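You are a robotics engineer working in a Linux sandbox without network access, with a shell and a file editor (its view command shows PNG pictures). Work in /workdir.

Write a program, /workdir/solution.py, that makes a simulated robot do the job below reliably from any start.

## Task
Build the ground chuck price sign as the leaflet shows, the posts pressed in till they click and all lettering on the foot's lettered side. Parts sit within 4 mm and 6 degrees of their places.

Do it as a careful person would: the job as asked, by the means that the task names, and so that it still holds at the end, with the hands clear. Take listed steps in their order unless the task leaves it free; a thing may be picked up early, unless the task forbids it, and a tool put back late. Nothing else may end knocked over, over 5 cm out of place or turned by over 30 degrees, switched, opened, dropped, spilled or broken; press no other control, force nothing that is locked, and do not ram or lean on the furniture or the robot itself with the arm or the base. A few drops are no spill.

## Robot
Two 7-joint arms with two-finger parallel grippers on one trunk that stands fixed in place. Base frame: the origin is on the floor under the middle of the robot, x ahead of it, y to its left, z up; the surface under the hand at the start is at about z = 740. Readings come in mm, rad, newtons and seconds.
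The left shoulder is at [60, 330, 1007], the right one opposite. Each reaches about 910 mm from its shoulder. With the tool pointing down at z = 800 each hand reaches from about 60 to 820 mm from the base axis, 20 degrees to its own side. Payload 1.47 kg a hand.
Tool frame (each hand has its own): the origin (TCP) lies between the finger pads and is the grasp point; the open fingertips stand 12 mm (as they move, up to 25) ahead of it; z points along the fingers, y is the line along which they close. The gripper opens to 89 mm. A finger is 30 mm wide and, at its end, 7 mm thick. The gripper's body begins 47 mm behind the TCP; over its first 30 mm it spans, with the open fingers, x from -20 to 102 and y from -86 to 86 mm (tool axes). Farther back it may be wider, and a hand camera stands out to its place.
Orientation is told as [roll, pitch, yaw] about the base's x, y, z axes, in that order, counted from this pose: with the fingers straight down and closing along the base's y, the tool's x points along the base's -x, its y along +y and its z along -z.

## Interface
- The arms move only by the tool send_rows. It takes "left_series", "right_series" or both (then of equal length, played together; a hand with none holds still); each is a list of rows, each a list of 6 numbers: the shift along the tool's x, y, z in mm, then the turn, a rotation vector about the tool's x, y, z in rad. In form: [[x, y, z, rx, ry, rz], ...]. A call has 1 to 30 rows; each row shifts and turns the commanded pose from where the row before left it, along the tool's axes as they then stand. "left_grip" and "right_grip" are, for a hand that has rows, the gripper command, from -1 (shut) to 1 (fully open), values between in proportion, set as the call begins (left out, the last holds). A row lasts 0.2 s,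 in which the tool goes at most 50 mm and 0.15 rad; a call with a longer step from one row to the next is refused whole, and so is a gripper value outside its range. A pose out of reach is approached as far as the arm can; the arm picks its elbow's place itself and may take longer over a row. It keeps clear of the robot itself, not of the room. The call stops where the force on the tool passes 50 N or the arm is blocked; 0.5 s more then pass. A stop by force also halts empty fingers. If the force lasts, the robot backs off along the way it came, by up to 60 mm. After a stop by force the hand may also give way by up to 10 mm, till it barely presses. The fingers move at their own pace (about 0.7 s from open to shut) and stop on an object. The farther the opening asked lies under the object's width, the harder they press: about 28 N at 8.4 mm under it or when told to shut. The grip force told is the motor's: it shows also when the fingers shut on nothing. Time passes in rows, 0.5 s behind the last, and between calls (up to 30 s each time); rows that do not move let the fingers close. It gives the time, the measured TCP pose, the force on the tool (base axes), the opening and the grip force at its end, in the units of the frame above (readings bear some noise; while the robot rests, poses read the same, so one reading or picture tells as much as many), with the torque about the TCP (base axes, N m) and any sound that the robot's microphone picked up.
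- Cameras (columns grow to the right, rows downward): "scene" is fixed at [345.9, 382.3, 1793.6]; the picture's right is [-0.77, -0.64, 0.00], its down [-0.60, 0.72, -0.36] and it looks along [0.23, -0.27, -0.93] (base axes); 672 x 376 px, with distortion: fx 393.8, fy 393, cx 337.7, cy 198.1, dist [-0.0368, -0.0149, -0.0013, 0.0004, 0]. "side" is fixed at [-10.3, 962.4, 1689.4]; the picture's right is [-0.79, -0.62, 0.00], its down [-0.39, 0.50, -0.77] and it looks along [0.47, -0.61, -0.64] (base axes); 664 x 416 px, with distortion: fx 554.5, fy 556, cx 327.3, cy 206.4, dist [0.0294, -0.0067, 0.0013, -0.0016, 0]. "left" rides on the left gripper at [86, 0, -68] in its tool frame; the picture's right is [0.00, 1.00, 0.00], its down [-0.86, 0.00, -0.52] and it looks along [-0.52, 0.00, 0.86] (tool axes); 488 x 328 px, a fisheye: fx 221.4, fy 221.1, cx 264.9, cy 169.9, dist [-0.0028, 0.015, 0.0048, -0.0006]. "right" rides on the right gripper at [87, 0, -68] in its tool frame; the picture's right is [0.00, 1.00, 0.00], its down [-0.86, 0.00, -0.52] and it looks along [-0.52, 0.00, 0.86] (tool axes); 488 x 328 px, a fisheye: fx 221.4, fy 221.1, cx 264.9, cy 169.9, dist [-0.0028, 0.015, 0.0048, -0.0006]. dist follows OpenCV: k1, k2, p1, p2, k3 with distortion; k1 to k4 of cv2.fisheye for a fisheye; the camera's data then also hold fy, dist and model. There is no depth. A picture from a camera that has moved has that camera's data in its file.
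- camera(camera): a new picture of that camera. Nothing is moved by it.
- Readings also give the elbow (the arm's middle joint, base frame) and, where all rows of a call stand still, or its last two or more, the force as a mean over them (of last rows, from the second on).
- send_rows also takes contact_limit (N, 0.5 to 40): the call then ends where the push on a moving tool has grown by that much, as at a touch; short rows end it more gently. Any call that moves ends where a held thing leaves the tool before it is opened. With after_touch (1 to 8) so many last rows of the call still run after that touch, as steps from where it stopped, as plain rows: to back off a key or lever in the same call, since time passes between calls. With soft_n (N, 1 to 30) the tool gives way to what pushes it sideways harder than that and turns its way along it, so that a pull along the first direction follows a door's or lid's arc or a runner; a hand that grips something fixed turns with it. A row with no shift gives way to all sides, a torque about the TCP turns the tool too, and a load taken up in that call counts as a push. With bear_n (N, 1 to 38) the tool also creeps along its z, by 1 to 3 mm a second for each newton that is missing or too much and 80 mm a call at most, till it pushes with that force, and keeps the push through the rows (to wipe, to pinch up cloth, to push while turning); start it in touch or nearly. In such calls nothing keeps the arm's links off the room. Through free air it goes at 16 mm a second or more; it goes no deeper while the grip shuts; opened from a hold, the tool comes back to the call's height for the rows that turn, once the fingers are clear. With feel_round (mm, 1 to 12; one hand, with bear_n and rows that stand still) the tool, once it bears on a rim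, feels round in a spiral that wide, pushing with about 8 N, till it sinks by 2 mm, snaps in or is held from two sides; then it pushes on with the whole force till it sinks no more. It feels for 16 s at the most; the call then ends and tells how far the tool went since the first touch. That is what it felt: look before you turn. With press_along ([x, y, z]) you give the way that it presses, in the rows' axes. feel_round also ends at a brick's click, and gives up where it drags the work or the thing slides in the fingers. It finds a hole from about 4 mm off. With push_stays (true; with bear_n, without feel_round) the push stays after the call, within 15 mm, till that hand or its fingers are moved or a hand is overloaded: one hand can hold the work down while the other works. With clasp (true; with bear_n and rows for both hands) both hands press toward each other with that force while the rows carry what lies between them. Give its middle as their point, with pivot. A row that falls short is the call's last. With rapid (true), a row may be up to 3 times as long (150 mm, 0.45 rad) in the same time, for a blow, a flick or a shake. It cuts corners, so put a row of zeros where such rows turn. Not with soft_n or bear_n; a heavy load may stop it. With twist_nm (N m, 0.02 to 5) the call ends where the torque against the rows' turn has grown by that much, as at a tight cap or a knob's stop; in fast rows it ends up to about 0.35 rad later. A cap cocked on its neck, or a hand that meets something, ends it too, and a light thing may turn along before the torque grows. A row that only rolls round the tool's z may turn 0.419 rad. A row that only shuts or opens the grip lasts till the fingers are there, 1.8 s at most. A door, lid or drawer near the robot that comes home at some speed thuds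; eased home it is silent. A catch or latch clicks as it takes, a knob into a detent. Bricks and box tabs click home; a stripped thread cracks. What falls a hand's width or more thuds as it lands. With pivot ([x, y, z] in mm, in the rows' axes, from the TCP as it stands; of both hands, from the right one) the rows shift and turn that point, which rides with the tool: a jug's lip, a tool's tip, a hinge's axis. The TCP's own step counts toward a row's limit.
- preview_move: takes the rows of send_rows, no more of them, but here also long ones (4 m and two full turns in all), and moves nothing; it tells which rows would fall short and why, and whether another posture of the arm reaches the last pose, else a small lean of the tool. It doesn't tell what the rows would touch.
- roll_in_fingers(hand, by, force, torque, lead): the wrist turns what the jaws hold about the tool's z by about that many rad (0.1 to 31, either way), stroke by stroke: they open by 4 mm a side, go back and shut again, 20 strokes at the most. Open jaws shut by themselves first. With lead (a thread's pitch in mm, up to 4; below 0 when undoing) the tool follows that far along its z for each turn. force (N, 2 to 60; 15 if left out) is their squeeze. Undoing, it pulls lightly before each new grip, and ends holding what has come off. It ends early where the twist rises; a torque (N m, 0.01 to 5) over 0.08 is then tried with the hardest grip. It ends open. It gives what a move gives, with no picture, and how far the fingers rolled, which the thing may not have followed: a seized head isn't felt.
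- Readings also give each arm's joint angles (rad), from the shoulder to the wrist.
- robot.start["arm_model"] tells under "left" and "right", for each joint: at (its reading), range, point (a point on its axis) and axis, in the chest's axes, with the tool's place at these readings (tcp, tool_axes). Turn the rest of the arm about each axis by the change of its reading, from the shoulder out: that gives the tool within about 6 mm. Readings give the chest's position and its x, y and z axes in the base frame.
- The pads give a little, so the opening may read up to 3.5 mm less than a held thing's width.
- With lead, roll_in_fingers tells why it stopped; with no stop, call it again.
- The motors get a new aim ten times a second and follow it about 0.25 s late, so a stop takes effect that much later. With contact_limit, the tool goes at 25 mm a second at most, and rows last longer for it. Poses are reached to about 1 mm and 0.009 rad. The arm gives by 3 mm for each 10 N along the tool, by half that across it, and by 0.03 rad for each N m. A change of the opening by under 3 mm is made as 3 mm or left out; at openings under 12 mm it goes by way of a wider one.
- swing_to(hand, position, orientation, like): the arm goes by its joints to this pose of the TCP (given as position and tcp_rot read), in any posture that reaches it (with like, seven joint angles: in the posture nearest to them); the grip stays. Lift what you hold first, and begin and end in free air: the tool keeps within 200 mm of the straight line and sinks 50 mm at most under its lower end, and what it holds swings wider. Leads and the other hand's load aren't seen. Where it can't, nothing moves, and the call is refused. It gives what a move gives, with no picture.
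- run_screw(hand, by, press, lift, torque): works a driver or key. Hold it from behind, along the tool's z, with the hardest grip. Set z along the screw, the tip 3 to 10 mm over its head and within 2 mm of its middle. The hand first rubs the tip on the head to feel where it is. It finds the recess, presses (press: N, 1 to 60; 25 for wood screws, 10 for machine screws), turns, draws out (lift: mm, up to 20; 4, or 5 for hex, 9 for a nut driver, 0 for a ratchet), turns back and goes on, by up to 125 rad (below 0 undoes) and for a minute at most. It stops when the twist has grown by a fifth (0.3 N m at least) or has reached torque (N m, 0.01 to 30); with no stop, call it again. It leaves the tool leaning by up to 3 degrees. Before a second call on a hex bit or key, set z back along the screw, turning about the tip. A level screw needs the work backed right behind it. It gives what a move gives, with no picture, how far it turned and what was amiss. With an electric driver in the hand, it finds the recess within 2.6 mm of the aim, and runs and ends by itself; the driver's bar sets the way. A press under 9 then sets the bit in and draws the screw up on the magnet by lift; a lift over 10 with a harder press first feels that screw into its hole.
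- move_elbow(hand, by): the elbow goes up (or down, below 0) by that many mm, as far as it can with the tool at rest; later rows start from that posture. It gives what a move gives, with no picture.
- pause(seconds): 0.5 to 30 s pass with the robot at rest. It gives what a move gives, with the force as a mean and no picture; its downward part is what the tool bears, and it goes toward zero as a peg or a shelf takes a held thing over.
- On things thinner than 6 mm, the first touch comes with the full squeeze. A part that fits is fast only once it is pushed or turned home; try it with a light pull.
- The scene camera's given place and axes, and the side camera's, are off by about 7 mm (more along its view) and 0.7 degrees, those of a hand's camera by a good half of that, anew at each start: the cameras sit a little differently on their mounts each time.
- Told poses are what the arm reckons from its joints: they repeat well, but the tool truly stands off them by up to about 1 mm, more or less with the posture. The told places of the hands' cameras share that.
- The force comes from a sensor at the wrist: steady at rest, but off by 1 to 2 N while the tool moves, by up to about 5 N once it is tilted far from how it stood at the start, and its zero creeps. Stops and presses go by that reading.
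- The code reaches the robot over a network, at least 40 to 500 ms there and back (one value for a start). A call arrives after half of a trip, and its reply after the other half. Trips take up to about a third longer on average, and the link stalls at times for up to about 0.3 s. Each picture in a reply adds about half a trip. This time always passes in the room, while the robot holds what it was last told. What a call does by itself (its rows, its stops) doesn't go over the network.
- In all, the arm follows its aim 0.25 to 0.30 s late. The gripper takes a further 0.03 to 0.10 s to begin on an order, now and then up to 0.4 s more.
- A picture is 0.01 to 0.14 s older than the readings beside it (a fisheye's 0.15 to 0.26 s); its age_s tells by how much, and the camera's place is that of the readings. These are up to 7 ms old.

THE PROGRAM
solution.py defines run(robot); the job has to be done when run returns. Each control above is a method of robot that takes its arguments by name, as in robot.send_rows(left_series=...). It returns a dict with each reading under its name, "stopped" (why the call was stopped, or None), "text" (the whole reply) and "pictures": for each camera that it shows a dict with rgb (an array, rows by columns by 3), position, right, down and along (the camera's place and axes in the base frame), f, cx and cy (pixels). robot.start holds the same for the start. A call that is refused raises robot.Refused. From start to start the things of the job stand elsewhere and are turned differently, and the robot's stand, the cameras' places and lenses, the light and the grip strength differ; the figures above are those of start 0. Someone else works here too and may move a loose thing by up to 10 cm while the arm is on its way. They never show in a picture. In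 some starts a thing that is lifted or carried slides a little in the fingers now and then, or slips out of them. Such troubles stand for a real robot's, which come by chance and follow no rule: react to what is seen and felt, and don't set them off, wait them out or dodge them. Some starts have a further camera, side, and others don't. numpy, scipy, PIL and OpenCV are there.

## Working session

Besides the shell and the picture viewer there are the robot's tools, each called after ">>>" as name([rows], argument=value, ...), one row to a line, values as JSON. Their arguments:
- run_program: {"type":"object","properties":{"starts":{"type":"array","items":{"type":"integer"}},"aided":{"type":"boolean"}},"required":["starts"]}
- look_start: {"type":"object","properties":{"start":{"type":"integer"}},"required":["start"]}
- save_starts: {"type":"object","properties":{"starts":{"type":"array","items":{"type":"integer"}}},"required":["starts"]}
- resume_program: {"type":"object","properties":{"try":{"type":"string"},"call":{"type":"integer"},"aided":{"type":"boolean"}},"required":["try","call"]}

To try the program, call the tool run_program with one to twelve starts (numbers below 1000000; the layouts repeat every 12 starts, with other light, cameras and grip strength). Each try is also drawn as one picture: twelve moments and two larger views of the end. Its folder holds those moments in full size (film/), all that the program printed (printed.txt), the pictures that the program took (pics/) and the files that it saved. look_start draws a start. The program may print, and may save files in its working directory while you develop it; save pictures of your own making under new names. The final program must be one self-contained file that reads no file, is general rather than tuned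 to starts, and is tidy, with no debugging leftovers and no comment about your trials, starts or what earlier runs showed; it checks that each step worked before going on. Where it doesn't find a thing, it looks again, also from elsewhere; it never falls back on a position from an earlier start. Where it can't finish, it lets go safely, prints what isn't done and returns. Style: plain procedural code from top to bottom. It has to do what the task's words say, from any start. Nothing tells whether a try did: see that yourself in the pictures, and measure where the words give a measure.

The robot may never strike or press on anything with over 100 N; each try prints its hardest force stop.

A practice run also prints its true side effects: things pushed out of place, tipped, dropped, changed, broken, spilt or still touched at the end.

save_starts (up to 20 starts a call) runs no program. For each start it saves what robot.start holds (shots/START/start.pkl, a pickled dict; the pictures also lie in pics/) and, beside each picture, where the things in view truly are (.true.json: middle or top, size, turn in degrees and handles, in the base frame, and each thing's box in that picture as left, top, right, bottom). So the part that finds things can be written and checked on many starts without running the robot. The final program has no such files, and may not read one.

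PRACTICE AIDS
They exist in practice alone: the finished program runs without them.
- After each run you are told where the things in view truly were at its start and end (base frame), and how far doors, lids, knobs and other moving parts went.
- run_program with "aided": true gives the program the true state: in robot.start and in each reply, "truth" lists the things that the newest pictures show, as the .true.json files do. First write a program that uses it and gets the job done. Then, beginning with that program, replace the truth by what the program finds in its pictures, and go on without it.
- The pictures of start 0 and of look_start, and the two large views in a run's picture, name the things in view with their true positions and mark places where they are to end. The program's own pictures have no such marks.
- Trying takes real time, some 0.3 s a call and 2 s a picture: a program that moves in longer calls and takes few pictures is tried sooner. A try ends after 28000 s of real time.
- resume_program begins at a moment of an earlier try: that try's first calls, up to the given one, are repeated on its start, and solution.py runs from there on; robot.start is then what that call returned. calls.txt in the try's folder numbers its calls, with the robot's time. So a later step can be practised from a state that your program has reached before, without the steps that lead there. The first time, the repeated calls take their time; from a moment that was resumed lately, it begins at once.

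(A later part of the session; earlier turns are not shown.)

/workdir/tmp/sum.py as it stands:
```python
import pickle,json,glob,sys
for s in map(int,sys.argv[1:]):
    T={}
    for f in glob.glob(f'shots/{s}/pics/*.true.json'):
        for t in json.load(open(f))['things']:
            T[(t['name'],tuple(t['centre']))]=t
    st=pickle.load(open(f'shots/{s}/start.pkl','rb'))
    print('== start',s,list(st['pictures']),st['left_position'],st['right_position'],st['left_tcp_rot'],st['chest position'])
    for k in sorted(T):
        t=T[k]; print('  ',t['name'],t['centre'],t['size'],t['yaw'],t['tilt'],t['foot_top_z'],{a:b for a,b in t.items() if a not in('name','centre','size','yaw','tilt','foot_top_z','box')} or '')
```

View /workdir/tmp/a.png

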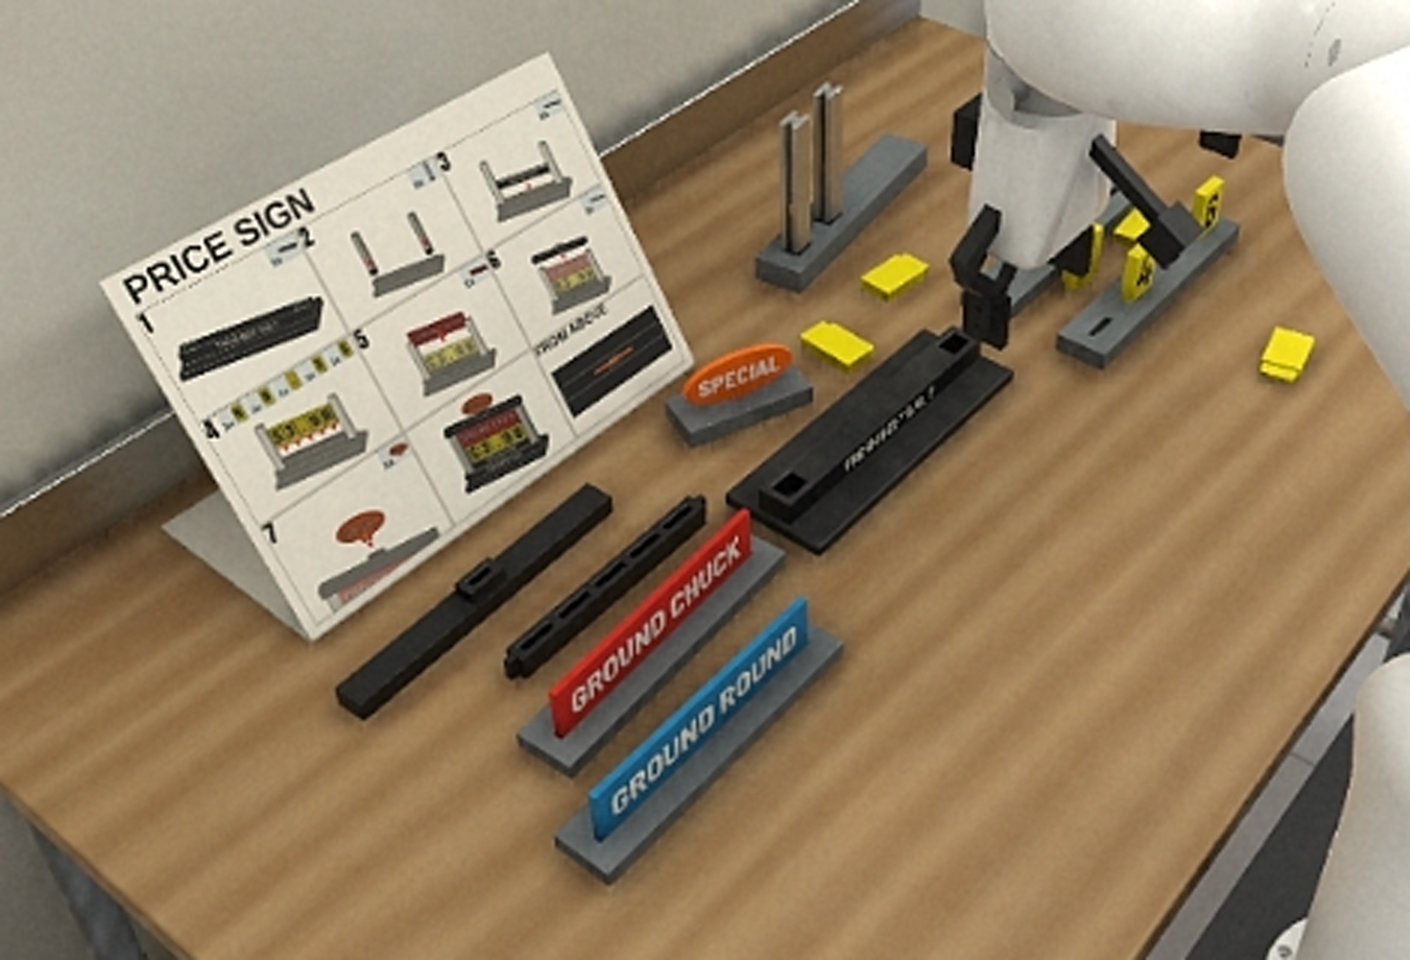

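View /workdir/tmp/b.png

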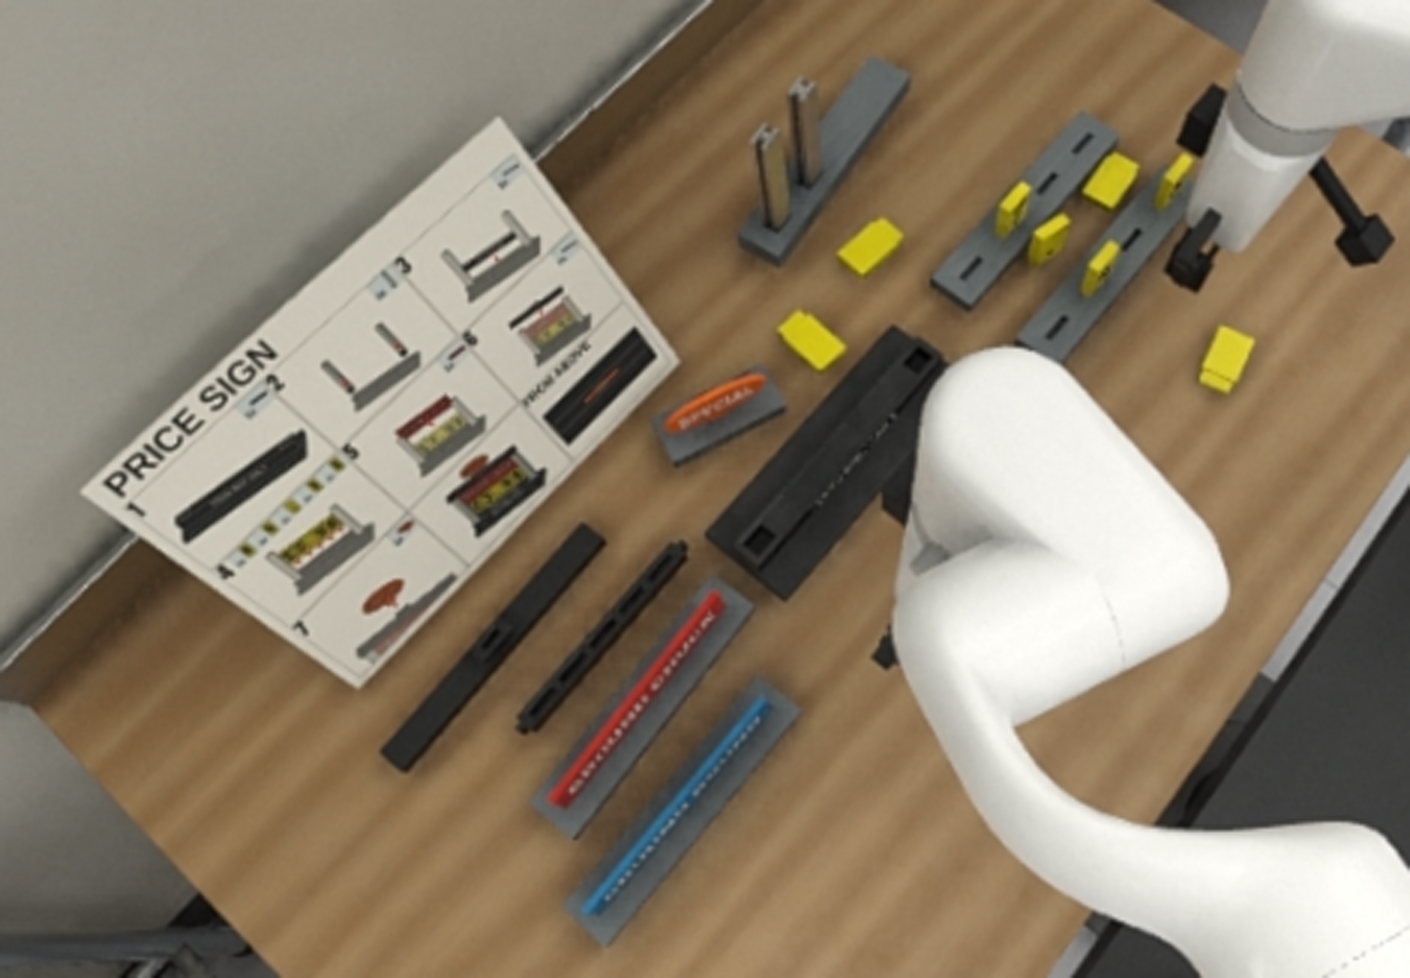

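```bash
cd /workdir; python tmp/sum.py 6 7 8 9 10 11; python -c "
import cv2,pickle,numpy as np
ims=[]
for k in range(12):
    s=pickle.load(open(f'shots/{k}/start.pkl','rb'))
    im=s['pictures']['scene']['rgb'][:,:,::-1].copy()
    cv2.putText(im,str(k),(5,20),0,0.7,(0,0,255),2)
    ims.append(cv2.resize(im,(672,376)))
    print(k,{c:(p['rgb'].shape,p['position'],p['f']) for c,p in s['pictures'].items()})
cv2.imwrite('tmp/a.png',np.vstack([np.hstack(ims[i*3:i*3+3]) for i in range(4)]))
"
```

```text
== start 6 ['scene', 'right', 'left', 'side'] [417.6, 406.3, 1095.9] [525.0, -19.7, 990.0] [0.0, 0.0, 0.0] [-0.1, 0.0, 1007.0]
   cross bar [739.0, 444.0, 755.0] [264.0, 27.0, 30.0] -85.0 0 [740.0, 770.0] 
   dollar tile [386.0, -45.0, 746.0] [36.0, 12.0, 64.0] -111.0 90 [740.0, 752.0] 
   figure eight tile [628.0, -337.0, 746.0] [36.0, 12.0, 64.0] -76.0 90 [740.0, 752.0] 
   figure four tile [508.0, -134.0, 781.0] [36.0, 12.0, 64.0] -80.0 0 [749.0, 813.0] 
   figure nine tile [523.0, 133.0, 746.0] [36.0, 12.0, 64.0] -9.0 90 [740.0, 752.0] 
   figure seven tile [633.0, -98.0, 781.0] [36.0, 12.0, 64.0] -90.0 0 [749.0, 813.0] 
   figure six tile [531.0, -260.0, 780.0] [36.0, 12.0, 64.0] -80.0 0 [748.0, 813.0] 
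   figure three tile [731.0, 68.0, 746.0] [36.0, 12.0, 64.0] -173.0 90 [740.0, 752.0] 
   grooved post [760.0, -113.0, 828.0] [24.0, 18.0, 161.0] -92.0 0 [748.0, 909.0] 
   grooved post [763.0, -53.0, 828.0] [24.0, 18.0, 161.0] -92.0 0 [748.0, 909.0] 
   ground chuck panel [592.0, 534.0, 774.0] [218.0, 6.0, 52.0] -94.0 0 [748.0, 800.0] 
   offer flag [723.0, 192.0, 777.0] [104.0, 6.0, 55.0] -103.0 0 [749.0, 804.0] 
   point tile [482.0, 254.0, 746.0] [36.0, 12.0, 64.0] -171.0 90 [740.0, 752.0] 
   price rail [670.0, 564.0, 751.0] [218.0, 18.0, 22.0] 82.0 0 [740.0, 762.0] 
   tile holder [514.0, -166.0, 750.0] [260.0, 50.0, 20.0] -80.0 0 [740.0, 760.0] 
   tile holder [633.0, -130.0, 750.0] [260.0, 50.0, 20.0] -90.0 0 [740.0, 760.0] 
== start 7 ['scene', 'right', 'left', 'side'] [335.7, 620.9, 1021.4] [459.4, -657.9, 1076.0] [0.0, -0.002, 0.002] [0.2, -0.0, 1007.0]
   cross bar [734.0, 300.0, 755.0] [264.0, 27.0, 30.0] -87.0 0 [740.0, 770.0] 
   dollar tile [461.0, -58.0, 746.0] [36.0, 12.0, 64.0] -129.0 90 [740.0, 752.0] 
   figure eight tile [702.0, -247.0, 746.0] [36.0, 12.0, 64.0] 3.0 90 [740.0, 752.0] 
   figure nine tile [716.0, -60.0, 746.0] [36.0, 12.0, 64.0] -167.0 90 [740.0, 752.0] 
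   figure six tile [528.0, -426.0, 780.0] [36.0, 12.0, 64.0] -90.0 0 [748.0, 813.0] 
   figure three tile [374.0, -109.0, 746.0] [36.0, 12.0, 64.0] 27.0 90 [740.0, 752.0] 
   grooved post [826.0, -239.0, 828.0] [24.0, 18.0, 161.0] -108.0 0 [748.0, 909.0] 
   grooved post [844.0, -182.0, 828.0] [24.0, 18.0, 161.0] -108.0 0 [748.0, 909.0] 
   ground chuck panel [608.0, 356.0, 774.0] [218.0, 6.0, 52.0] -87.0 0 [748.0, 800.0] 
   ground round panel [508.0, 330.0, 774.0] [218.0, 6.0, 52.0] -90.0 0 [748.0, 800.0] 
   offer flag [722.0, 59.0, 777.0] [104.0, 6.0, 55.0] -96.0 0 [749.0, 804.0] 
   panel holder [508.0, 330.0, 748.0] [250.0, 50.0, 16.0] -90.0 0 [740.0, 756.0] 
   point tile [361.0, -344.0, 746.0] [36.0, 12.0, 64.0] 124.0 90 [740.0, 752.0] 
   price rail [679.0, 275.0, 751.0] [218.0, 18.0, 22.0] -84.0 0 [740.0, 762.0] 
== start 8 ['scene', 'right', 'left', 'side'] [425.1, 182.6, 1030.8] [439.0, -147.5, 1048.3] [0.0, 0.0, 0.002] [-0.0, 0.1, 1006.8]
   cross bar [765.0, 381.0, 755.0] [264.0, 27.0, 30.0] 97.0 0 [740.0, 770.0] 
   dollar tile [449.0, -221.0, 746.0] [36.0, 12.0, 64.0] -23.0 90 [740.0, 752.0] 
   figure eight tile [467.0, -319.0, 754.0] [36.0, 12.0, 64.0] 64.0 72 [736.0, 772.0] 
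   figure four tile [528.0, -248.0, 781.0] [36.0, 12.0, 64.0] -90.0 0 [749.0, 813.0] 
   figure nine tile [481.0, 90.0, 746.0] [36.0, 12.0, 64.0] 146.0 90 [740.0, 752.0] 
   figure seven tile [633.0, -248.0, 781.0] [36.0, 12.0, 64.0] -90.0 0 [749.0, 813.0] 
   figure three tile [608.0, -460.0, 746.0] [36.0, 12.0, 64.0] 121.0 90 [740.0, 752.0] 
   grooved post [718.0, -217.0, 828.0] [24.0, 18.0, 161.0] -96.0 0 [748.0, 909.0] 
   grooved post [724.0, -158.0, 828.0] [24.0, 18.0, 161.0] -96.0 0 [748.0, 909.0] 
   ground chuck panel [592.0, 390.0, 774.0] [218.0, 6.0, 52.0] -97.0 0 [748.0, 800.0] 
   ground round panel [508.0, 380.0, 774.0] [218.0, 6.0, 52.0] -90.0 0 [748.0, 800.0] 
   offer flag [755.0, 64.0, 777.0] [104.0, 6.0, 55.0] -65.0 0 [749.0, 804.0] 
   panel holder [508.0, 380.0, 748.0] [250.0, 50.0, 16.0] -90.0 0 [740.0, 756.0] 
   point tile [886.0, -160.0, 746.0] [36.0, 12.0, 64.0] 22.0 90 [740.0, 752.0] 
   price rail [671.0, 350.0, 751.0] [218.0, 18.0, 22.0] -85.0 0 [740.0, 762.0] 
   tile holder [528.0, -280.0, 750.0] [260.0, 50.0, 20.0] -90.0 0 [740.0, 760.0] 
== start 9 ['scene', 'right', 'left', 'side'] [428.8, 254.9, 1057.8] [432.2, -164.6, 1007.6] [0.001, -0.002, -0.002] [0.1, -0.1, 1007.1]
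   cross bar [747.0, 417.0, 755.0] [264.0, 27.0, 30.0] -83.0 0 [740.0, 770.0] 
   dollar tile [714.0, -49.0, 746.0] [36.0, 12.0, 64.0] -88.0 90 [740.0, 752.0] 
   figure eight tile [498.0, -36.0, 746.0] [36.0, 12.0, 64.0] -63.0 90 [740.0, 752.0] 
   figure four tile [528.0, -298.0, 781.0] [36.0, 12.0, 64.0] -90.0 0 [749.0, 813.0] 
   figure nine tile [420.0, -73.0, 746.0] [36.0, 12.0, 64.0] 172.0 90 [740.0, 752.0] 
   figure seven tile [633.0, -298.0, 781.0] [36.0, 12.0, 64.0] -90.0 0 [749.0, 813.0] 
   figure three tile [909.0, -189.0, 746.0] [36.0, 12.0, 64.0] 159.0 90 [740.0, 752.0] 
   grooved post [726.0, -276.0, 828.0] [24.0, 18.0, 161.0] -84.0 0 [748.0, 909.0] 
   grooved post [733.0, -336.0, 828.0] [24.0, 18.0, 161.0] -84.0 0 [748.0, 909.0] 
   ground chuck panel [614.0, 330.0, 774.0] [218.0, 6.0, 52.0] -94.0 0 [748.0, 800.0] 
   ground round panel [508.0, 330.0, 774.0] [218.0, 6.0, 52.0] -90.0 0 [748.0, 800.0] 
   offer flag [732.0, 91.0, 777.0] [104.0, 6.0, 55.0] -100.0 0 [749.0, 804.0] 
   panel holder [508.0, 330.0, 748.0] [250.0, 50.0, 16.0] -90.0 0 [740.0, 756.0] 
   point tile [426.0, 34.0, 746.0] [36.0, 12.0, 64.0] 96.0 90 [740.0, 752.0] 
   price rail [682.0, 355.0, 751.0] [218.0, 18.0, 22.0] -90.0 0 [740.0, 762.0] 
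   tile holder [528.0, -330.0, 750.0] [260.0, 50.0, 20.0] -90.0 0 [740.0, 760.0] 
== start 10 ['scene', 'right', 'left', 'side'] [346.2, 610.0, 1020.5] [446.5, -672.2, 1036.0] [0.0, 0.0, 0.0] [0.1, 0.1, 1006.9]
   cross bar [755.0, 375.0, 755.0] [264.0, 27.0, 30.0] 92.0 0 [740.0, 770.0] 
   dollar tile [515.0, -543.0, 746.0] [36.0, 12.0, 64.0] -113.0 90 [740.0, 752.0] 
   figure eight tile [718.0, -146.0, 746.0] [36.0, 12.0, 64.0] 136.0 90 [740.0, 752.0] 
   figure nine tile [481.0, -127.0, 746.0] [36.0, 12.0, 64.0] 83.0 90 [740.0, 752.0] 
   figure six tile [528.0, -426.0, 780.0] [36.0, 12.0, 64.0] -90.0 0 [748.0, 813.0] 
   figure three tile [339.0, -83.0, 746.0] [36.0, 12.0, 64.0] 33.0 90 [740.0, 752.0] 
   grooved post [707.0, -291.0, 828.0] [24.0, 18.0, 161.0] -82.0 0 [748.0, 909.0] 
   grooved post [715.0, -350.0, 828.0] [24.0, 18.0, 161.0] -82.0 0 [748.0, 909.0] 
   ground chuck panel [611.0, 301.0, 774.0] [218.0, 6.0, 52.0] -99.0 0 [748.0, 800.0] 
   ground round panel [508.0, 330.0, 774.0] [218.0, 6.0, 52.0] -90.0 0 [748.0, 800.0] 
   offer flag [760.0, 37.0, 777.0] [104.0, 6.0, 55.0] -109.0 0 [749.0, 804.0] 
   panel holder [508.0, 330.0, 748.0] [250.0, 50.0, 16.0] -90.0 0 [740.0, 756.0] 
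   point tile [858.0, -182.0, 746.0] [36.0, 12.0, 64.0] 175.0 90 [740.0, 752.0] 
   price rail [695.0, 331.0, 751.0] [218.0, 18.0, 22.0] -95.0 0 [740.0, 762.0] 
== start 11 ['scene', 'right', 'left', 'side'] [429.0, 326.2, 1058.8] [390.0, -36.8, 1048.0] [0.0, 0.0, 0.0] [0.1, 0.2, 1007.1]
   cross bar [754.0, 454.0, 755.0] [264.0, 27.0, 30.0] -88.0 0 [740.0, 770.0] 
   dollar tile [471.0, 242.0, 746.0] [36.0, 12.0, 64.0] -145.0 90 [740.0, 752.0] 
   figure eight tile [432.0, -199.0, 746.0] [36.0, 12.0, 64.0] -42.0 90 [740.0, 752.0] 
   figure four tile [528.0, -148.0, 781.0] [36.0, 12.0, 64.0] -90.0 0 [749.0, 813.0] 
   figure nine tile [579.0, -149.0, 746.0] [36.0, 12.0, 64.0] 166.0 90 [740.0, 752.0] 
   figure seven tile [633.0, -148.0, 781.0] [36.0, 12.0, 64.0] -90.0 0 [749.0, 813.0] 
   figure three tile [592.0, -22.0, 746.0] [36.0, 12.0, 64.0] 85.0 90 [740.0, 752.0] 
   grooved post [811.0, -75.0, 828.0] [24.0, 18.0, 161.0] -98.0 0 [748.0, 909.0] 
   grooved post [819.0, -16.0, 828.0] [24.0, 18.0, 161.0] -98.0 0 [748.0, 909.0] 
   ground chuck panel [593.0, 464.0, 774.0] [218.0, 6.0, 52.0] -91.0 0 [748.0, 800.0] 
   ground round panel [508.0, 480.0, 774.0] [218.0, 6.0, 52.0] -90.0 0 [748.0, 800.0] 
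   offer flag [727.0, 169.0, 777.0] [104.0, 6.0, 55.0] -114.0 0 [749.0, 804.0] 
   panel holder [508.0, 480.0, 748.0] [250.0, 50.0, 16.0] -90.0 0 [740.0, 756.0] 
   point tile [455.0, 27.0, 746.0] [36.0, 12.0, 64.0] 74.0 90 [740.0, 752.0] 
   price rail [676.0, 470.0, 751.0] [218.0, 18.0, 22.0] 97.0 0 [740.0, 762.0] 
   tile holder [528.0, -180.0, 750.0] [260.0, 50.0, 20.0] -90.0 0 [740.0, 760.0] 
0 {'scene': ((376, 672, 3), array([ 345.9,  382.3, 1793.6]), 393.8), 'right': ((328, 488, 3), array([ 349.7, -157.5, 1073.9]), 221.4), 'left': ((328, 488, 3), array([ 329.9,  200.5, 1117.1]), 221.4), 'side': ((416, 664, 3), array([ -10.3,  962.4, 1689.4]), 554.5)}
1 {'scene': ((376, 672, 3), array([ 366.4,  324.8, 1774.1]), 387.3), 'right': ((328, 488, 3), array([ 421.4, -215.5, 1060.2]), 221.4), 'left': ((328, 488, 3), array([ 400.8,  217.8, 1070.6]), 221.4), 'side': ((416, 664, 3), array([ 401.8,  838.4, 1390.6]), 427.5)}
2 {'scene': ((376, 672, 3), array([ 367.9,  278. , 1880.4]), 382.3), 'right': ((328, 488, 3), array([ 363.6, -196.2, 1063.5]), 221.4), 'left': ((328, 488, 3), array([ 339.6,  179.4, 1148.4]), 221.4), 'side': ((416, 664, 3), array([ 853.5,  612.2, 1727.7]), 347.5)}
3 {'scene': ((376, 672, 3), array([ 737.1,   45.1, 2338.3]), 434.2), 'right': ((328, 488, 3), array([ 338.3, -182.5, 1101.1]), 221.4), 'left': ((328, 488, 3), array([ 387.9,  289.5, 1071.3]), 221.4), 'side': ((416, 664, 3), array([ 338.2,  772.4, 1629.9]), 458.9)}
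4 {'scene': ((376, 672, 3), array([ 675.4,  154. , 1945.9]), 310.3), 'right': ((328, 488, 3), array([ 249.8, -618. , 1159.8]), 221.4), 'left': ((328, 488, 3), array([ 331.8,  199.2, 1131.7]), 221.4), 'side': ((416, 664, 3), array([-263.8,  810.5, 2236.9]), 554.5)}
5 {'scene': ((376, 672, 3), array([ 494.5,  266.9, 1916.8]), 369.9), 'right': ((328, 488, 3), array([ 292.4,  -93.2, 1159. ]), 221.4), 'left': ((328, 488, 3), array([ 327.7,  206.3, 1160.5]), 221.4), 'side': ((416, 664, 3), array([ 372.6,  784.1, 1617.2]), 492.9)}
6 {'scene': ((376, 672, 3), array([ 295.3,   40.2, 1900. ]), 486.0), 'right': ((328, 488, 3), array([ 438.2,  -20.9, 1057.6]), 221.4), 'left': ((328, 488, 3), array([ 331.3,  407. , 1163. ]), 221.4), 'side': ((416, 664, 3), array([ 225.9,  854.9, 1584.6]), 541.1)}
7 {'scene': ((376, 672, 3), array([ 148.9,  -19. , 1977.5]), 455.7), 'right': ((328, 488, 3), array([ 373.7, -658.8, 1143.6]), 221.4), 'left': ((328, 488, 3), array([ 248.8,  621.5, 1088.4]), 221.4), 'side': ((416, 664, 3), array([ 203.9,  825.1, 2077.3]), 554.5)}
8 {'scene': ((376, 672, 3), array([ 120.4,  -16.6, 2162. ]), 511.5), 'right': ((328, 488, 3), array([ 351.3, -148. , 1116.2]), 221.4), 'left': ((328, 488, 3), array([ 339.4,  182.4, 1098. ]), 221.4), 'side': ((416, 664, 3), array([ 565.2, -646.7, 1659.2]), 346.0)}
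9 {'scene': ((376, 672, 3), array([ 522.2,  292. , 1818.1]), 361.9), 'right': ((328, 488, 3), array([ 346.5, -165.7, 1075.7]), 221.4), 'left': ((328, 488, 3), array([ 342. ,  255.8, 1125. ]), 221.4), 'side': ((416, 664, 3), array([ -57.3,  857.5, 2238.7]), 554.5)}
10 {'scene': ((376, 672, 3), array([  67.8,  -80. , 2317.9]), 511.5), 'right': ((328, 488, 3), array([ 359.7, -673.6, 1103.8]), 221.4), 'left': ((328, 488, 3), array([ 259.8,  610.4, 1088.2]), 221.4), 'side': ((416, 664, 3), array([ 236.5,  738.4, 1678.2]), 554.5)}
11 {'scene': ((376, 672, 3), array([ 510.5,  193.1, 1856. ]), 503.4), 'right': ((328, 488, 3), array([ 302.5,  -37. , 1116. ]), 221.4), 'left': ((328, 488, 3), array([ 342.9,  326.4, 1126.1]), 221.4), 'side': ((416, 664, 3), array([ 292.3,  947.2, 1374.5]), 540.2)}
```

View /workdir/tmp/a.png

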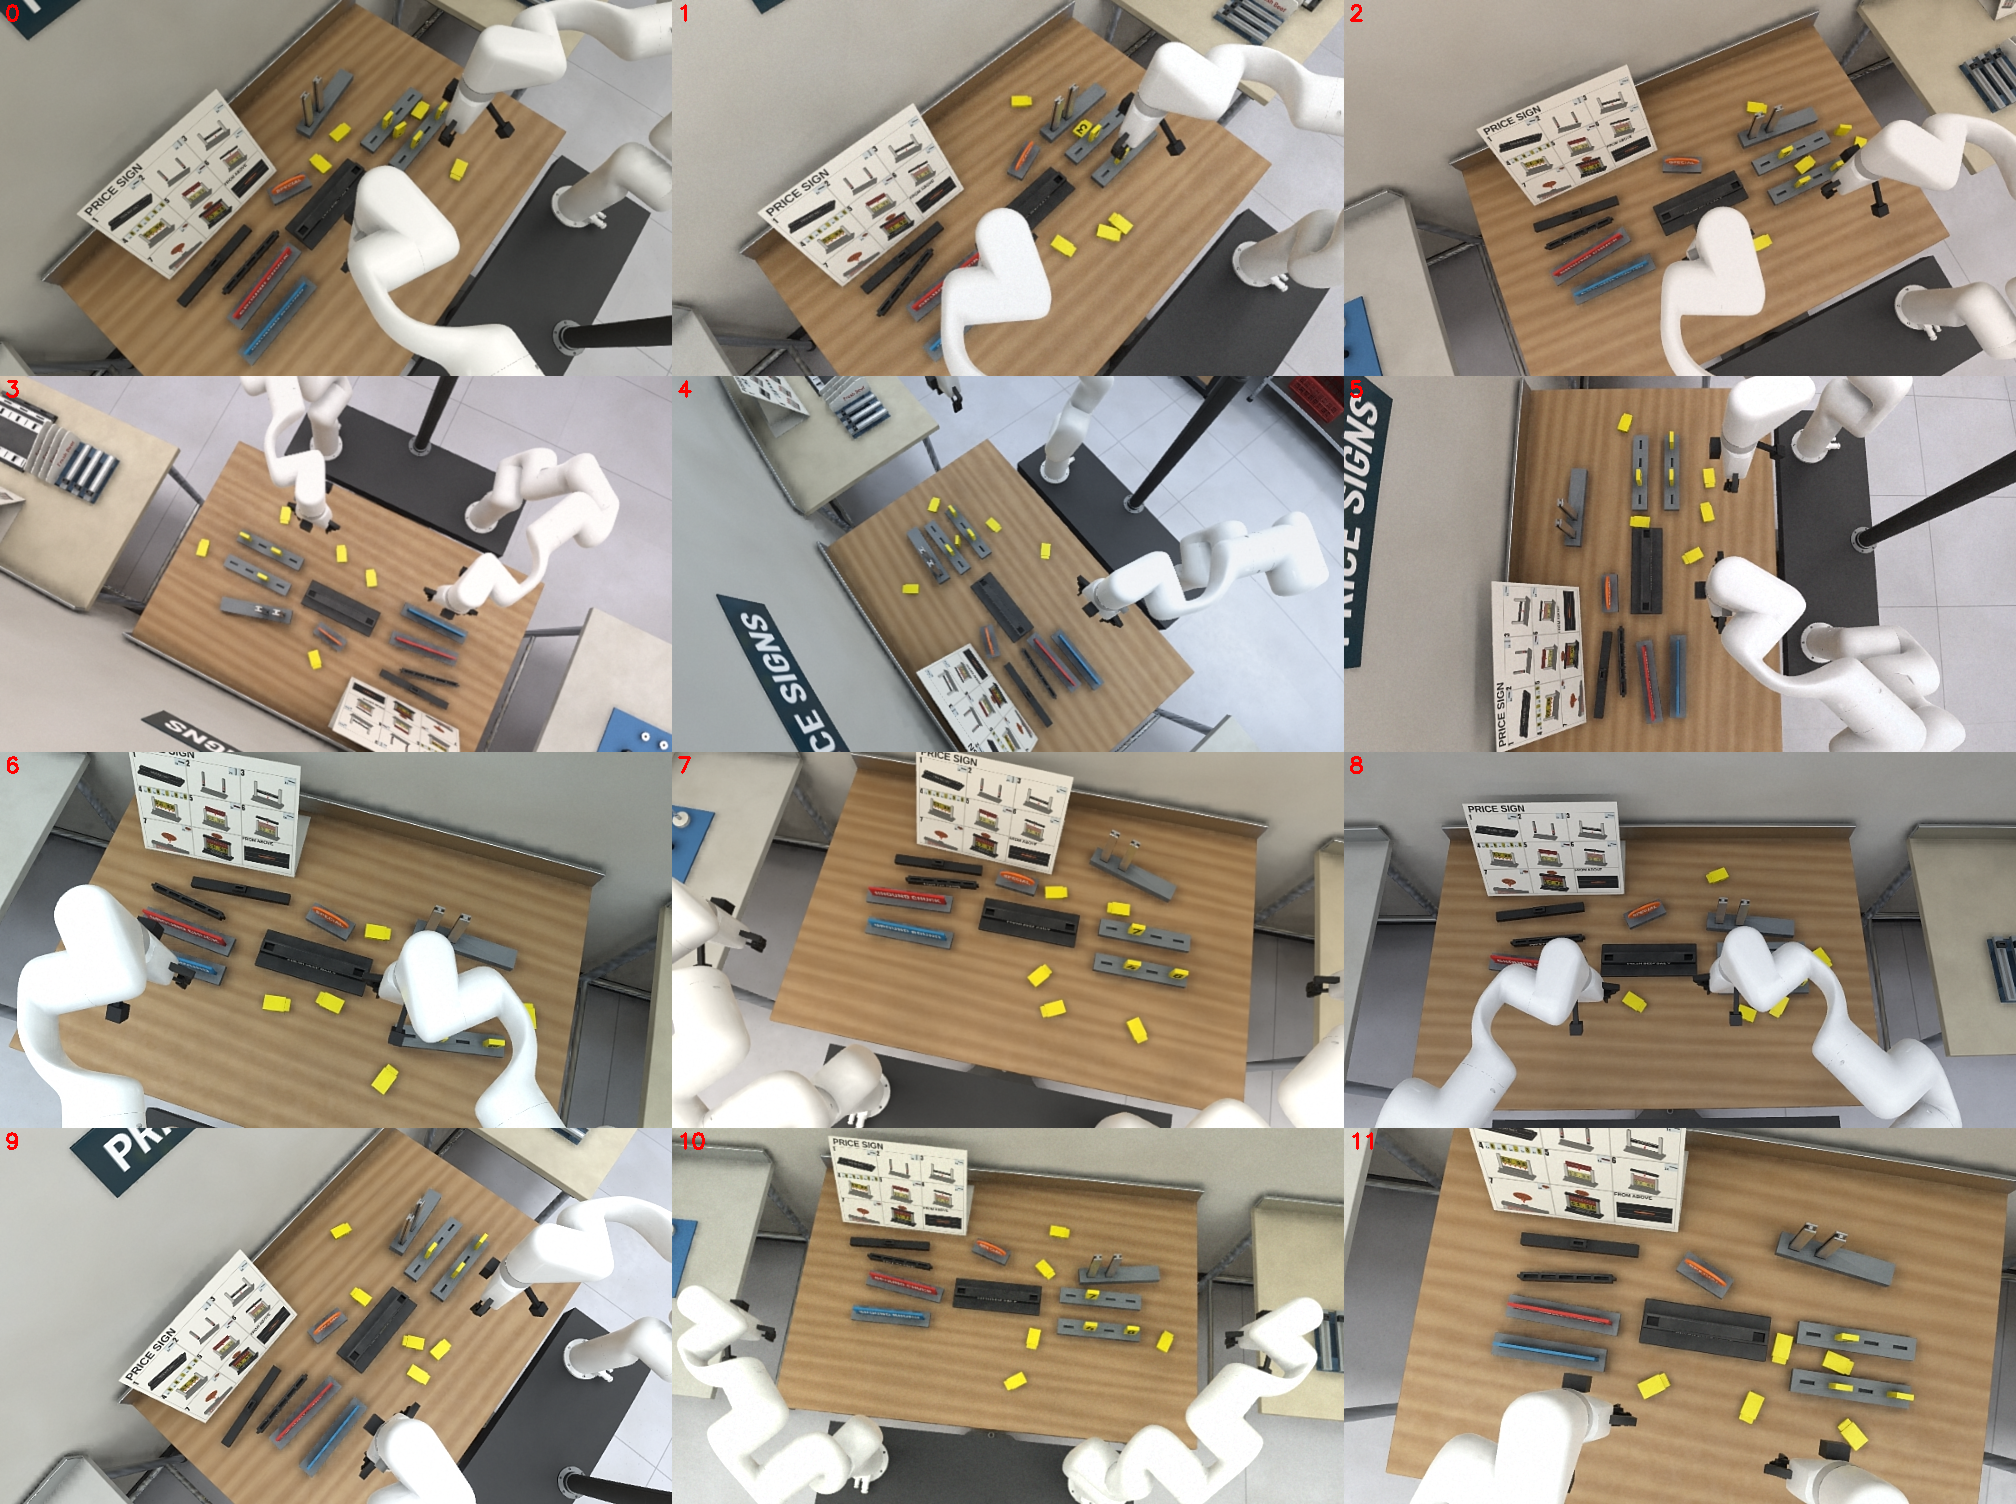

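```bash
cd /workdir; cat > lib0.py <<'E'
import numpy as np, cv2, pickle, os, sys
from scipy.spatial.transform import Rotation as Rot
R0=np.diag([-1.,1,-1])
def rpy2R(r): return Rot.from_euler('xyz',r).as_matrix()@R0
def R2rpy(R): return Rot.from_matrix(R@R0).as_euler('xyz')
S={}
def init(robot):
    S['robot']=robot; S['r']=robot.start
def pose(h):
    r=S['r']; return np.array(r[h+'_position'],float), rpy2R(r[h+'_tcp_rot'])
def rows_to(p0,Ra,p1,Rb,step=45,turn=0.14):
    rv=Rot.from_matrix(Ra.T@Rb).as_rotvec()
    n=int(max(1,np.ceil(np.linalg.norm(p1-p0)/step),np.ceil(np.linalg.norm(rv)/turn)))
    rows=[];R=Ra
    for i in range(n):
        rows.append([float(v) for v in np.r_[R.T@(p1-p0)/n,rv/n]])
        R=R@Rot.from_rotvec(rv/n).as_matrix()
    return rows
def move(h,p,R=None,grip=None,step=45,**k):
    p0,Ra=pose(h)
    if R is None: R=Ra
    rows=rows_to(p0,Ra,np.array(p,float),R,step)
    while rows:
        a={h+'_series':rows[:30]}; rows=rows[30:]
        if grip is not None: a[h+'_grip']=grip
        r=S['robot'].send_rows(**a,**k); S['r']=r
        if r['stopped']: print('stopped',r['stopped']); break
    return r
def snap(c):
    r=S['robot'].camera(camera=c); return r
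def E(roll=0,pitch=0,yaw=0): return rpy2R(np.radians([roll,pitch,yaw]))
E
cat > solution.py <<'E'
import sys,os
sys.path.insert(0,'/workdir')
from lib0 import *
def run(robot):
    init(robot)
    print(os.getcwd(), [a for a in dir(robot) if not a.startswith('_')])
    r=move('left',[650,420,1000],E(0,-35,0)); print(r['text'], list(r['pictures']))
    r=snap('left'); print(r['text'], list(r.keys()))
    for p in ([760,500,930],[760,400,930],[760,300,930],[720,400,880]):
        r=move('left',p,E(0,-35,0)); print(r['left_position'],r['left_tcp_rot'])
        snap('left')
    r=move('left',[600,400,1000],E(0,0,0)); snap('left')
    r=move('left',[690,370,860],E(0,0,0)); snap('left')
    r=move('left',[740,430,860],E(0,0,0)); snap('left')
    r=move('left',[640,100,860],E(0,0,0)); snap('left')
    r=move('left',[600,200,820],E(0,0,0)); snap('left')
    r=move('left',[500,400,1000],E(0,0,0))
    r=move('right',[780,-80,980],E(0,0,0)); snap('right')
    print(r['text'])
    r=move('right',[730,-80,930],E(0,-30,0)); snap('right')
    r=move('right',[730,-80,1000],E(0,0,0))
    r=move('right',[400,-215,900],E(0,0,0)); snap('right')
    r=move('right',[400,-215,800],E(0,0,0)); snap('right')
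    r=move('right',[400,-215,1000],E(0,0,0))
    snap('side');snap('scene')
E
```

```text
(no output)
```

>>> run_program(starts=[0], aided=true)

```text
start 0: the program ran to its end; ended at 37 s after 33 calls; force stops 0; side effects: none; picture: runs/002_start0/film.png
truly, at the start (base frame, mm): price rail middle [663.0, 366.0, 751.0], turned 91.0 degrees; dollar tile middle [381.0, -215.0, 746.0], turned 12.0 degrees; figure three tile middle [586.0, -316.0, 746.0], turned -175.0 degrees; point tile middle [588.0, -197.0, 772.0], turned -106.0 degrees; figure nine tile middle [710.0, 24.0, 746.0], turned -95.0 degrees; figure eight tile middle [730.0, -96.0, 746.0], turned 175.0 degrees; ground chuck panel middle [594.0, 387.0, 774.0], turned -87.0 degrees; cross bar middle [733.0, 433.0, 755.0], turned -88.0 degrees; offer flag middle [725.0, 142.0, 777.0], turned -111.0 degrees; grooved post middle [817.0, -51.0, 828.0], turned -82.0 degrees; grooved post middle [825.0, -110.0, 828.0], turned -82.0 degrees; figure four tile middle [528.0, -198.0, 781.0], turned -90.0 degrees; tile holder middle [528.0, -230.0, 750.0], turned -90.0 degrees; figure six tile middle [528.0, -326.0, 780.0], turned -90.0 degrees; figure seven tile middle [633.0, -198.0, 781.0], turned -90.0 degrees; tile holder middle [633.0, -230.0, 750.0], turned -90.0 degrees
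truly, at the end (base frame, mm): price rail middle [663.0, 366.0, 751.0], turned 91.0 degrees; dollar tile middle [381.0, -215.0, 746.0], turned 12.0 degrees; figure three tile middle [586.0, -316.0, 746.0], turned -175.0 degrees; point tile middle [588.0, -197.0, 772.0], turned -106.0 degrees; figure nine tile middle [710.0, 24.0, 746.0], turned -95.0 degrees; figure eight tile middle [730.0, -96.0, 746.0], turned 175.0 degrees; ground chuck panel middle [594.0, 387.0, 774.0], turned -87.0 degrees; cross bar middle [733.0, 433.0, 755.0], turned -88.0 degrees; offer flag middle [725.0, 142.0, 777.0], turned -111.0 degrees; grooved post middle [817.0, -51.0, 828.0], turned -82.0 degrees; grooved post middle [825.0, -110.0, 828.0], turned -82.0 degrees; ground round panel middle [508.0, 430.0, 774.0], turned -90.0 degrees; figure four tile middle [528.0, -198.0, 781.0], turned -90.0 degrees; panel holder middle [508.0, 430.0, 748.0], turned -90.0 degrees; panel holder middle [594.0, 387.0, 748.0], turned -87.0 degrees; figure six tile middle [528.0, -326.0, 780.0], turned -90.0 degrees
/workdir/runs/002_start0 ['Refused', 'start']
time_s: 3.0
left_position: [650.2, 418.6, 1000.1]
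left_tcp_rot: [0.0, -0.612, -0.002]
left_contact_force: [0.0, 0.6, 0.0]
left_ft_torque: [-0.07, 0.01, -0.04]
left_finger_gap: 88.8
left_grip_force: 0.0
left_joint angles: [1.644, -0.305, -1.77, 2.112, -0.454, 0.387, -3.0]
left_elbow: [117.9, 424.1, 1283.0]
right_position: [435.1, -157.5, 1006.1]
right_tcp_rot: [0.0, 0.0, 0.0]
right_contact_force: [-0.1, -0.4, 0.2]
right_ft_torque: [0.06, -0.02, 0.0]
right_finger_gap: 88.8
right_grip_force: 0.0
right_joint angles: [1.45, -0.363, -0.897, 2.143, -0.298, 1.244, -2.457]
right_elbow: [92.0, -408.1, 1291.9]
left joints allow a turn about the tool's z of: [0.524, -6.283]
chest position: [0.2, 0.0, 1007.2]
chest axes: [[1.0, 0.0, 0.0], [0.0, 1.0, 0.0], [0.0, 0.0, 1.0]] []
taken ['stopped', 'text', 'taken', 'truth', 'pictures']
[758.9, 499.8, 929.2] [0.002, -0.609, 0.002]
[760.5, 401.8, 929.8] [-0.001, -0.613, 0.002]
[760.5, 301.1, 930.7] [-0.001, -0.613, 0.002]
[719.5, 397.7, 880.2] [-0.001, -0.613, 0.0]
time_s: 25.7
left_position: [500.0, 400.1, 1000.4]
left_tcp_rot: [-0.004, 0.0, -0.004]
left_contact_force: [-0.1, 0.1, -0.1]
left_ft_torque: [-0.01, -0.02, 0.0]
left_finger_gap: 88.8
left_grip_force: 0.0
left_joint angles: [1.346, -0.517, -1.278, 2.026, -0.508, 1.314, -2.894]
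left_elbow: [80.0, 469.2, 1269.0]
right_position: [703.5, -97.1, 985.0]
right_tcp_rot: [0.003, -0.002, 0.003]
right_contact_force: [0.0, -0.2, 0.5]
right_ft_torque: [0.02, 0.01, 0.0]
right_finger_gap: 88.8
right_grip_force: 0.0
right_joint angles: [0.503, 1.059, -0.709, 0.445, 0.614, 1.724, -2.93]
right_elbow: [318.0, -228.1, 1116.1]
right hand out of reach, approached as far as the arm can: row 7 (row 7: the arm is stretched; short by 34.0 mm and 0.0 rad)
right joints allow a turn about the tool's z of: [5.934, -0.175]
chest position: [0.2, 0.0, 1007.2]
chest axes: [[1.0, 0.0, 0.0], [0.0, 1.0, 0.0], [0.0, 0.0, 1.0]]
```

```bash
cd /workdir; ls runs/002_start0 runs/002_start0/pics; cat runs/002_start0/calls.txt | cut -c1-200| head -40; cat > tmp/mont.py <<'E'
import cv2,sys,numpy as np
# usage: mont.py out cols scale rot files...
out,cols,sc,rot=sys.argv[1],int(sys.argv[2]),float(sys.argv[3]),int(sys.argv[4])
ims=[]
for f in sys.argv[5:]:
    im=cv2.imread(f)
    if rot and ('left' in f or 'right' in f): im=im[::-1,::-1]
    im=cv2.resize(im,None,fx=sc,fy=sc,interpolation=cv2.INTER_CUBIC)
    cv2.putText(im,f.split('/')[-1][:-4],(4,16),0,0.55,(0,0,255),2)
    ims.append(im)
H=max(i.shape[0] for i in ims);W=max(i.shape[1] for i in ims)
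ims=[cv2.copyMakeBorder(i,0,H-i.shape[0],0,W-i.shape[1],0) for i in ims]
while len(ims)%cols: ims.append(np.zeros_like(ims[0]))
cv2.imwrite(out,np.vstack([np.hstack(ims[i:i+cols]) for i in range(0,len(ims),cols)]))
E
python tmp/mont.py tmp/a.png 2 2 1 $(ls runs/002_start0/pics/*left.png | sed -n 2,5p)
```

```text
runs/002_start0:
calls.txt
film
film.png
pics
printed.txt
solution.py

runs/002_start0/pics:
000_left.json
000_left.png
000_right.json
000_right.png
000_scene.json
000_scene.png
000_side.json
000_side.png
002_left.json
002_left.png
004_left.json
004_left.png
007_left.json
007_left.png
009_left.json
009_left.png
012_left.json
012_left.png
014_left.json
014_left.png
016_left.json
016_left.png
018_left.json
018_left.png
021_left.json
021_left.png
023_left.json
023_left.png
027_right.json
027_right.png
029_right.json
029_right.png
033_right.json
033_right.png
035_right.json
035_right.png
038_side.json
038_side.png
039_scene.json
039_scene.png
1 3.0 s send_rows
2 3.2 s camera
3 4.9 s send_rows
4 5.0 s camera
5 7.2 s send_rows
6 7.3 s camera
7 9.4 s send_rows
8 9.6 s camera
9 11.8 s send_rows
10 11.9 s camera
11 13.7 s send_rows
12 13.9 s camera
13 15.4 s send_rows
14 15.6 s camera
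15 16.7 s send_rows
16 16.9 s camera
17 19.3 s send_rows
18 19.4 s camera
19 20.9 s send_rows
20 21.1 s camera
21 23.3 s send_rows
22 25.7 s send_rows
23 25.9 s camera
24 27.7 s send_rows
25 27.9 s camera
26 29.6 s send_rows
27 32.6 s send_rows
28 32.8 s camera
29 34.1 s send_rows
30 34.3 s camera
31 36.1 s send_rows
32 36.2 s camera
33 36.5 s camera
```

View /workdir/tmp/a.png

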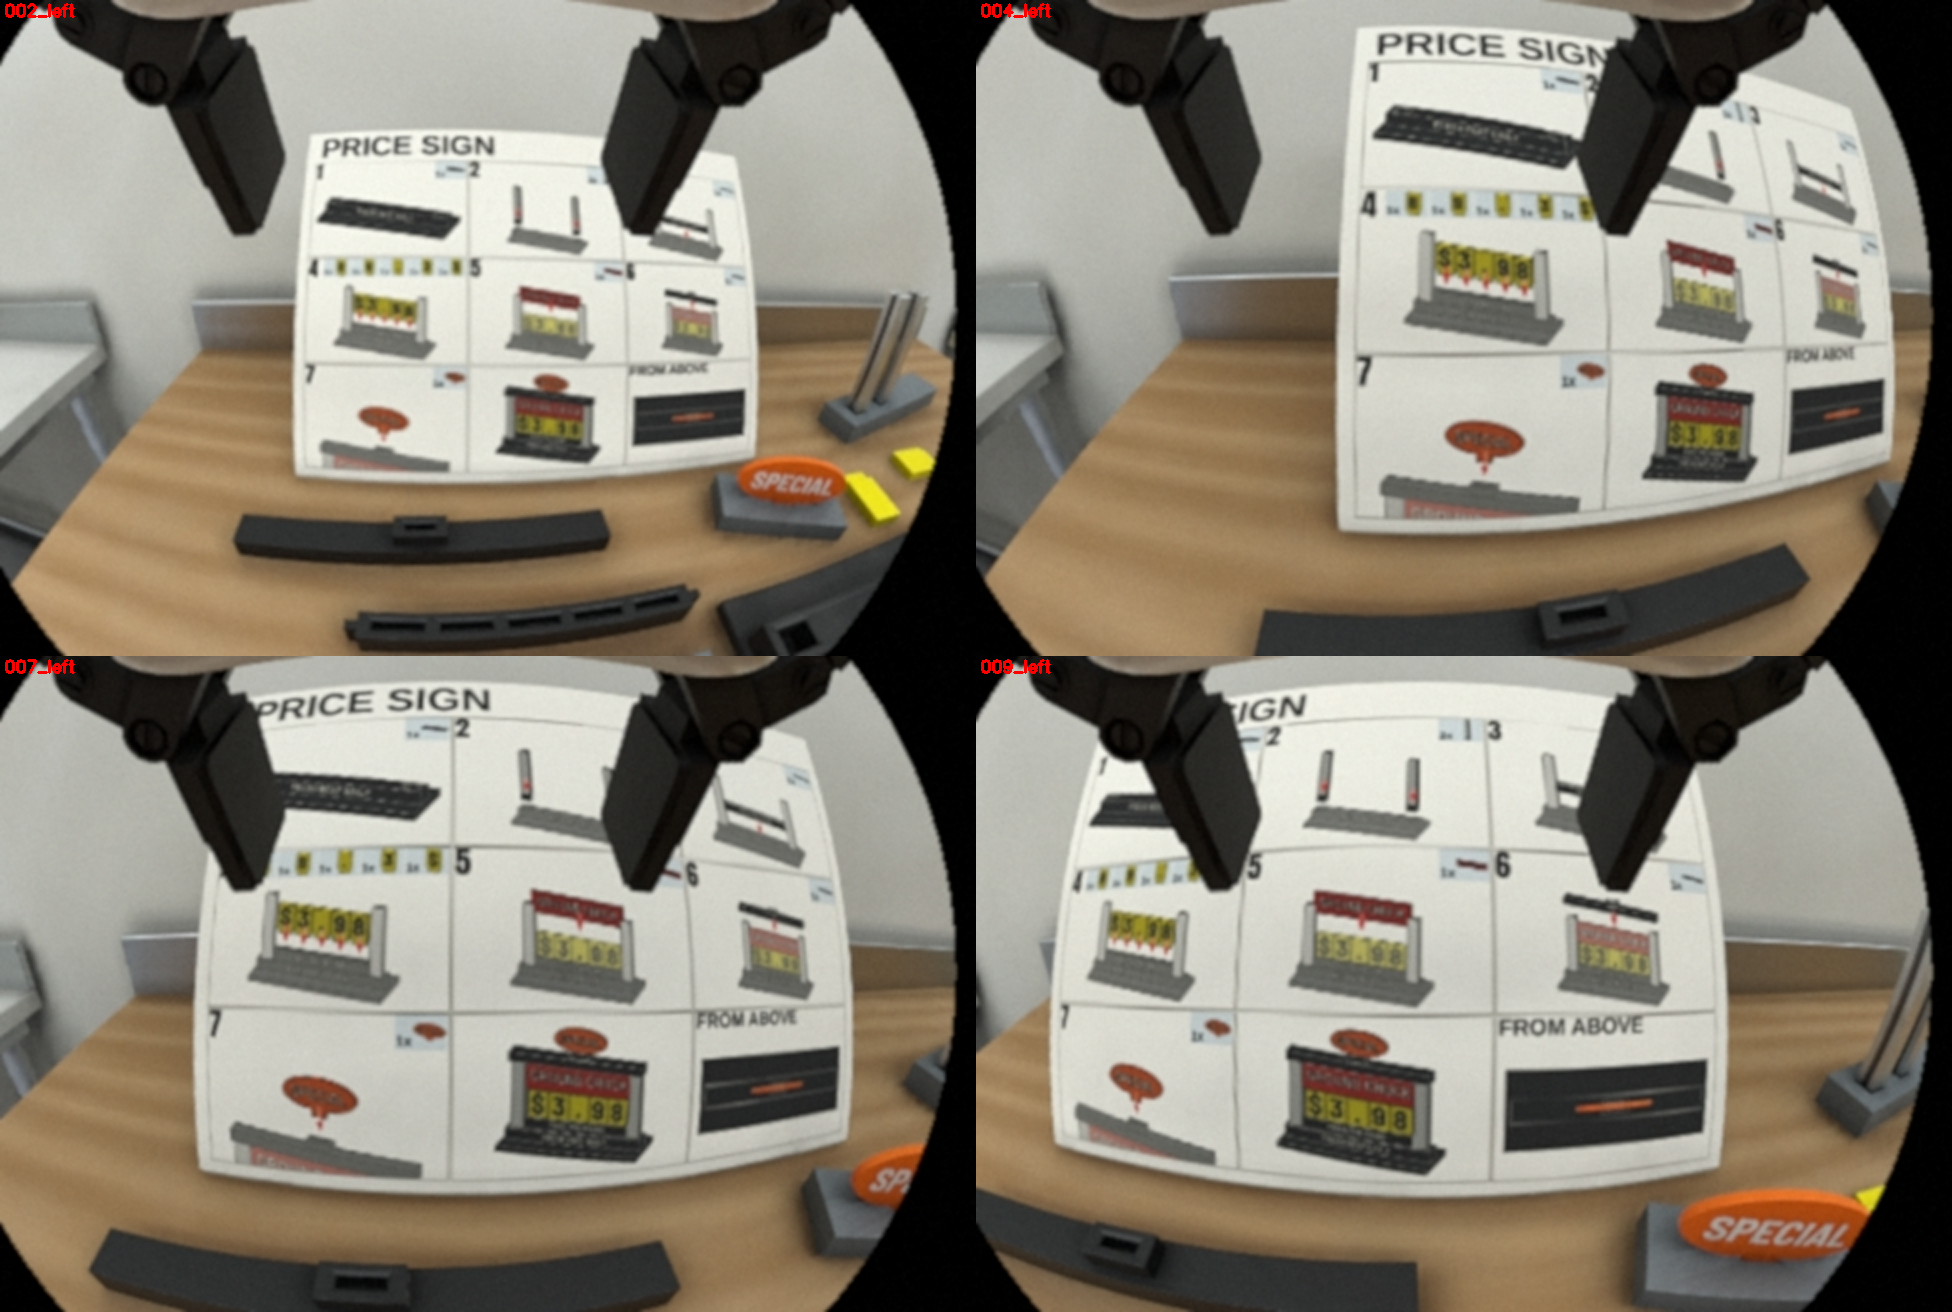

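```bash
cd /workdir; python tmp/mont.py tmp/a.png 2 2 1 runs/002_start0/pics/0{12,16,18,21,23}_left.png  runs/002_start0/pics/027_right.png;  python tmp/mont.py tmp/b.png 2 2 1 runs/002_start0/pics/0{29,33,35}_right.png runs/002_start0/pics/014_left.png
```

```text
(no output)
```

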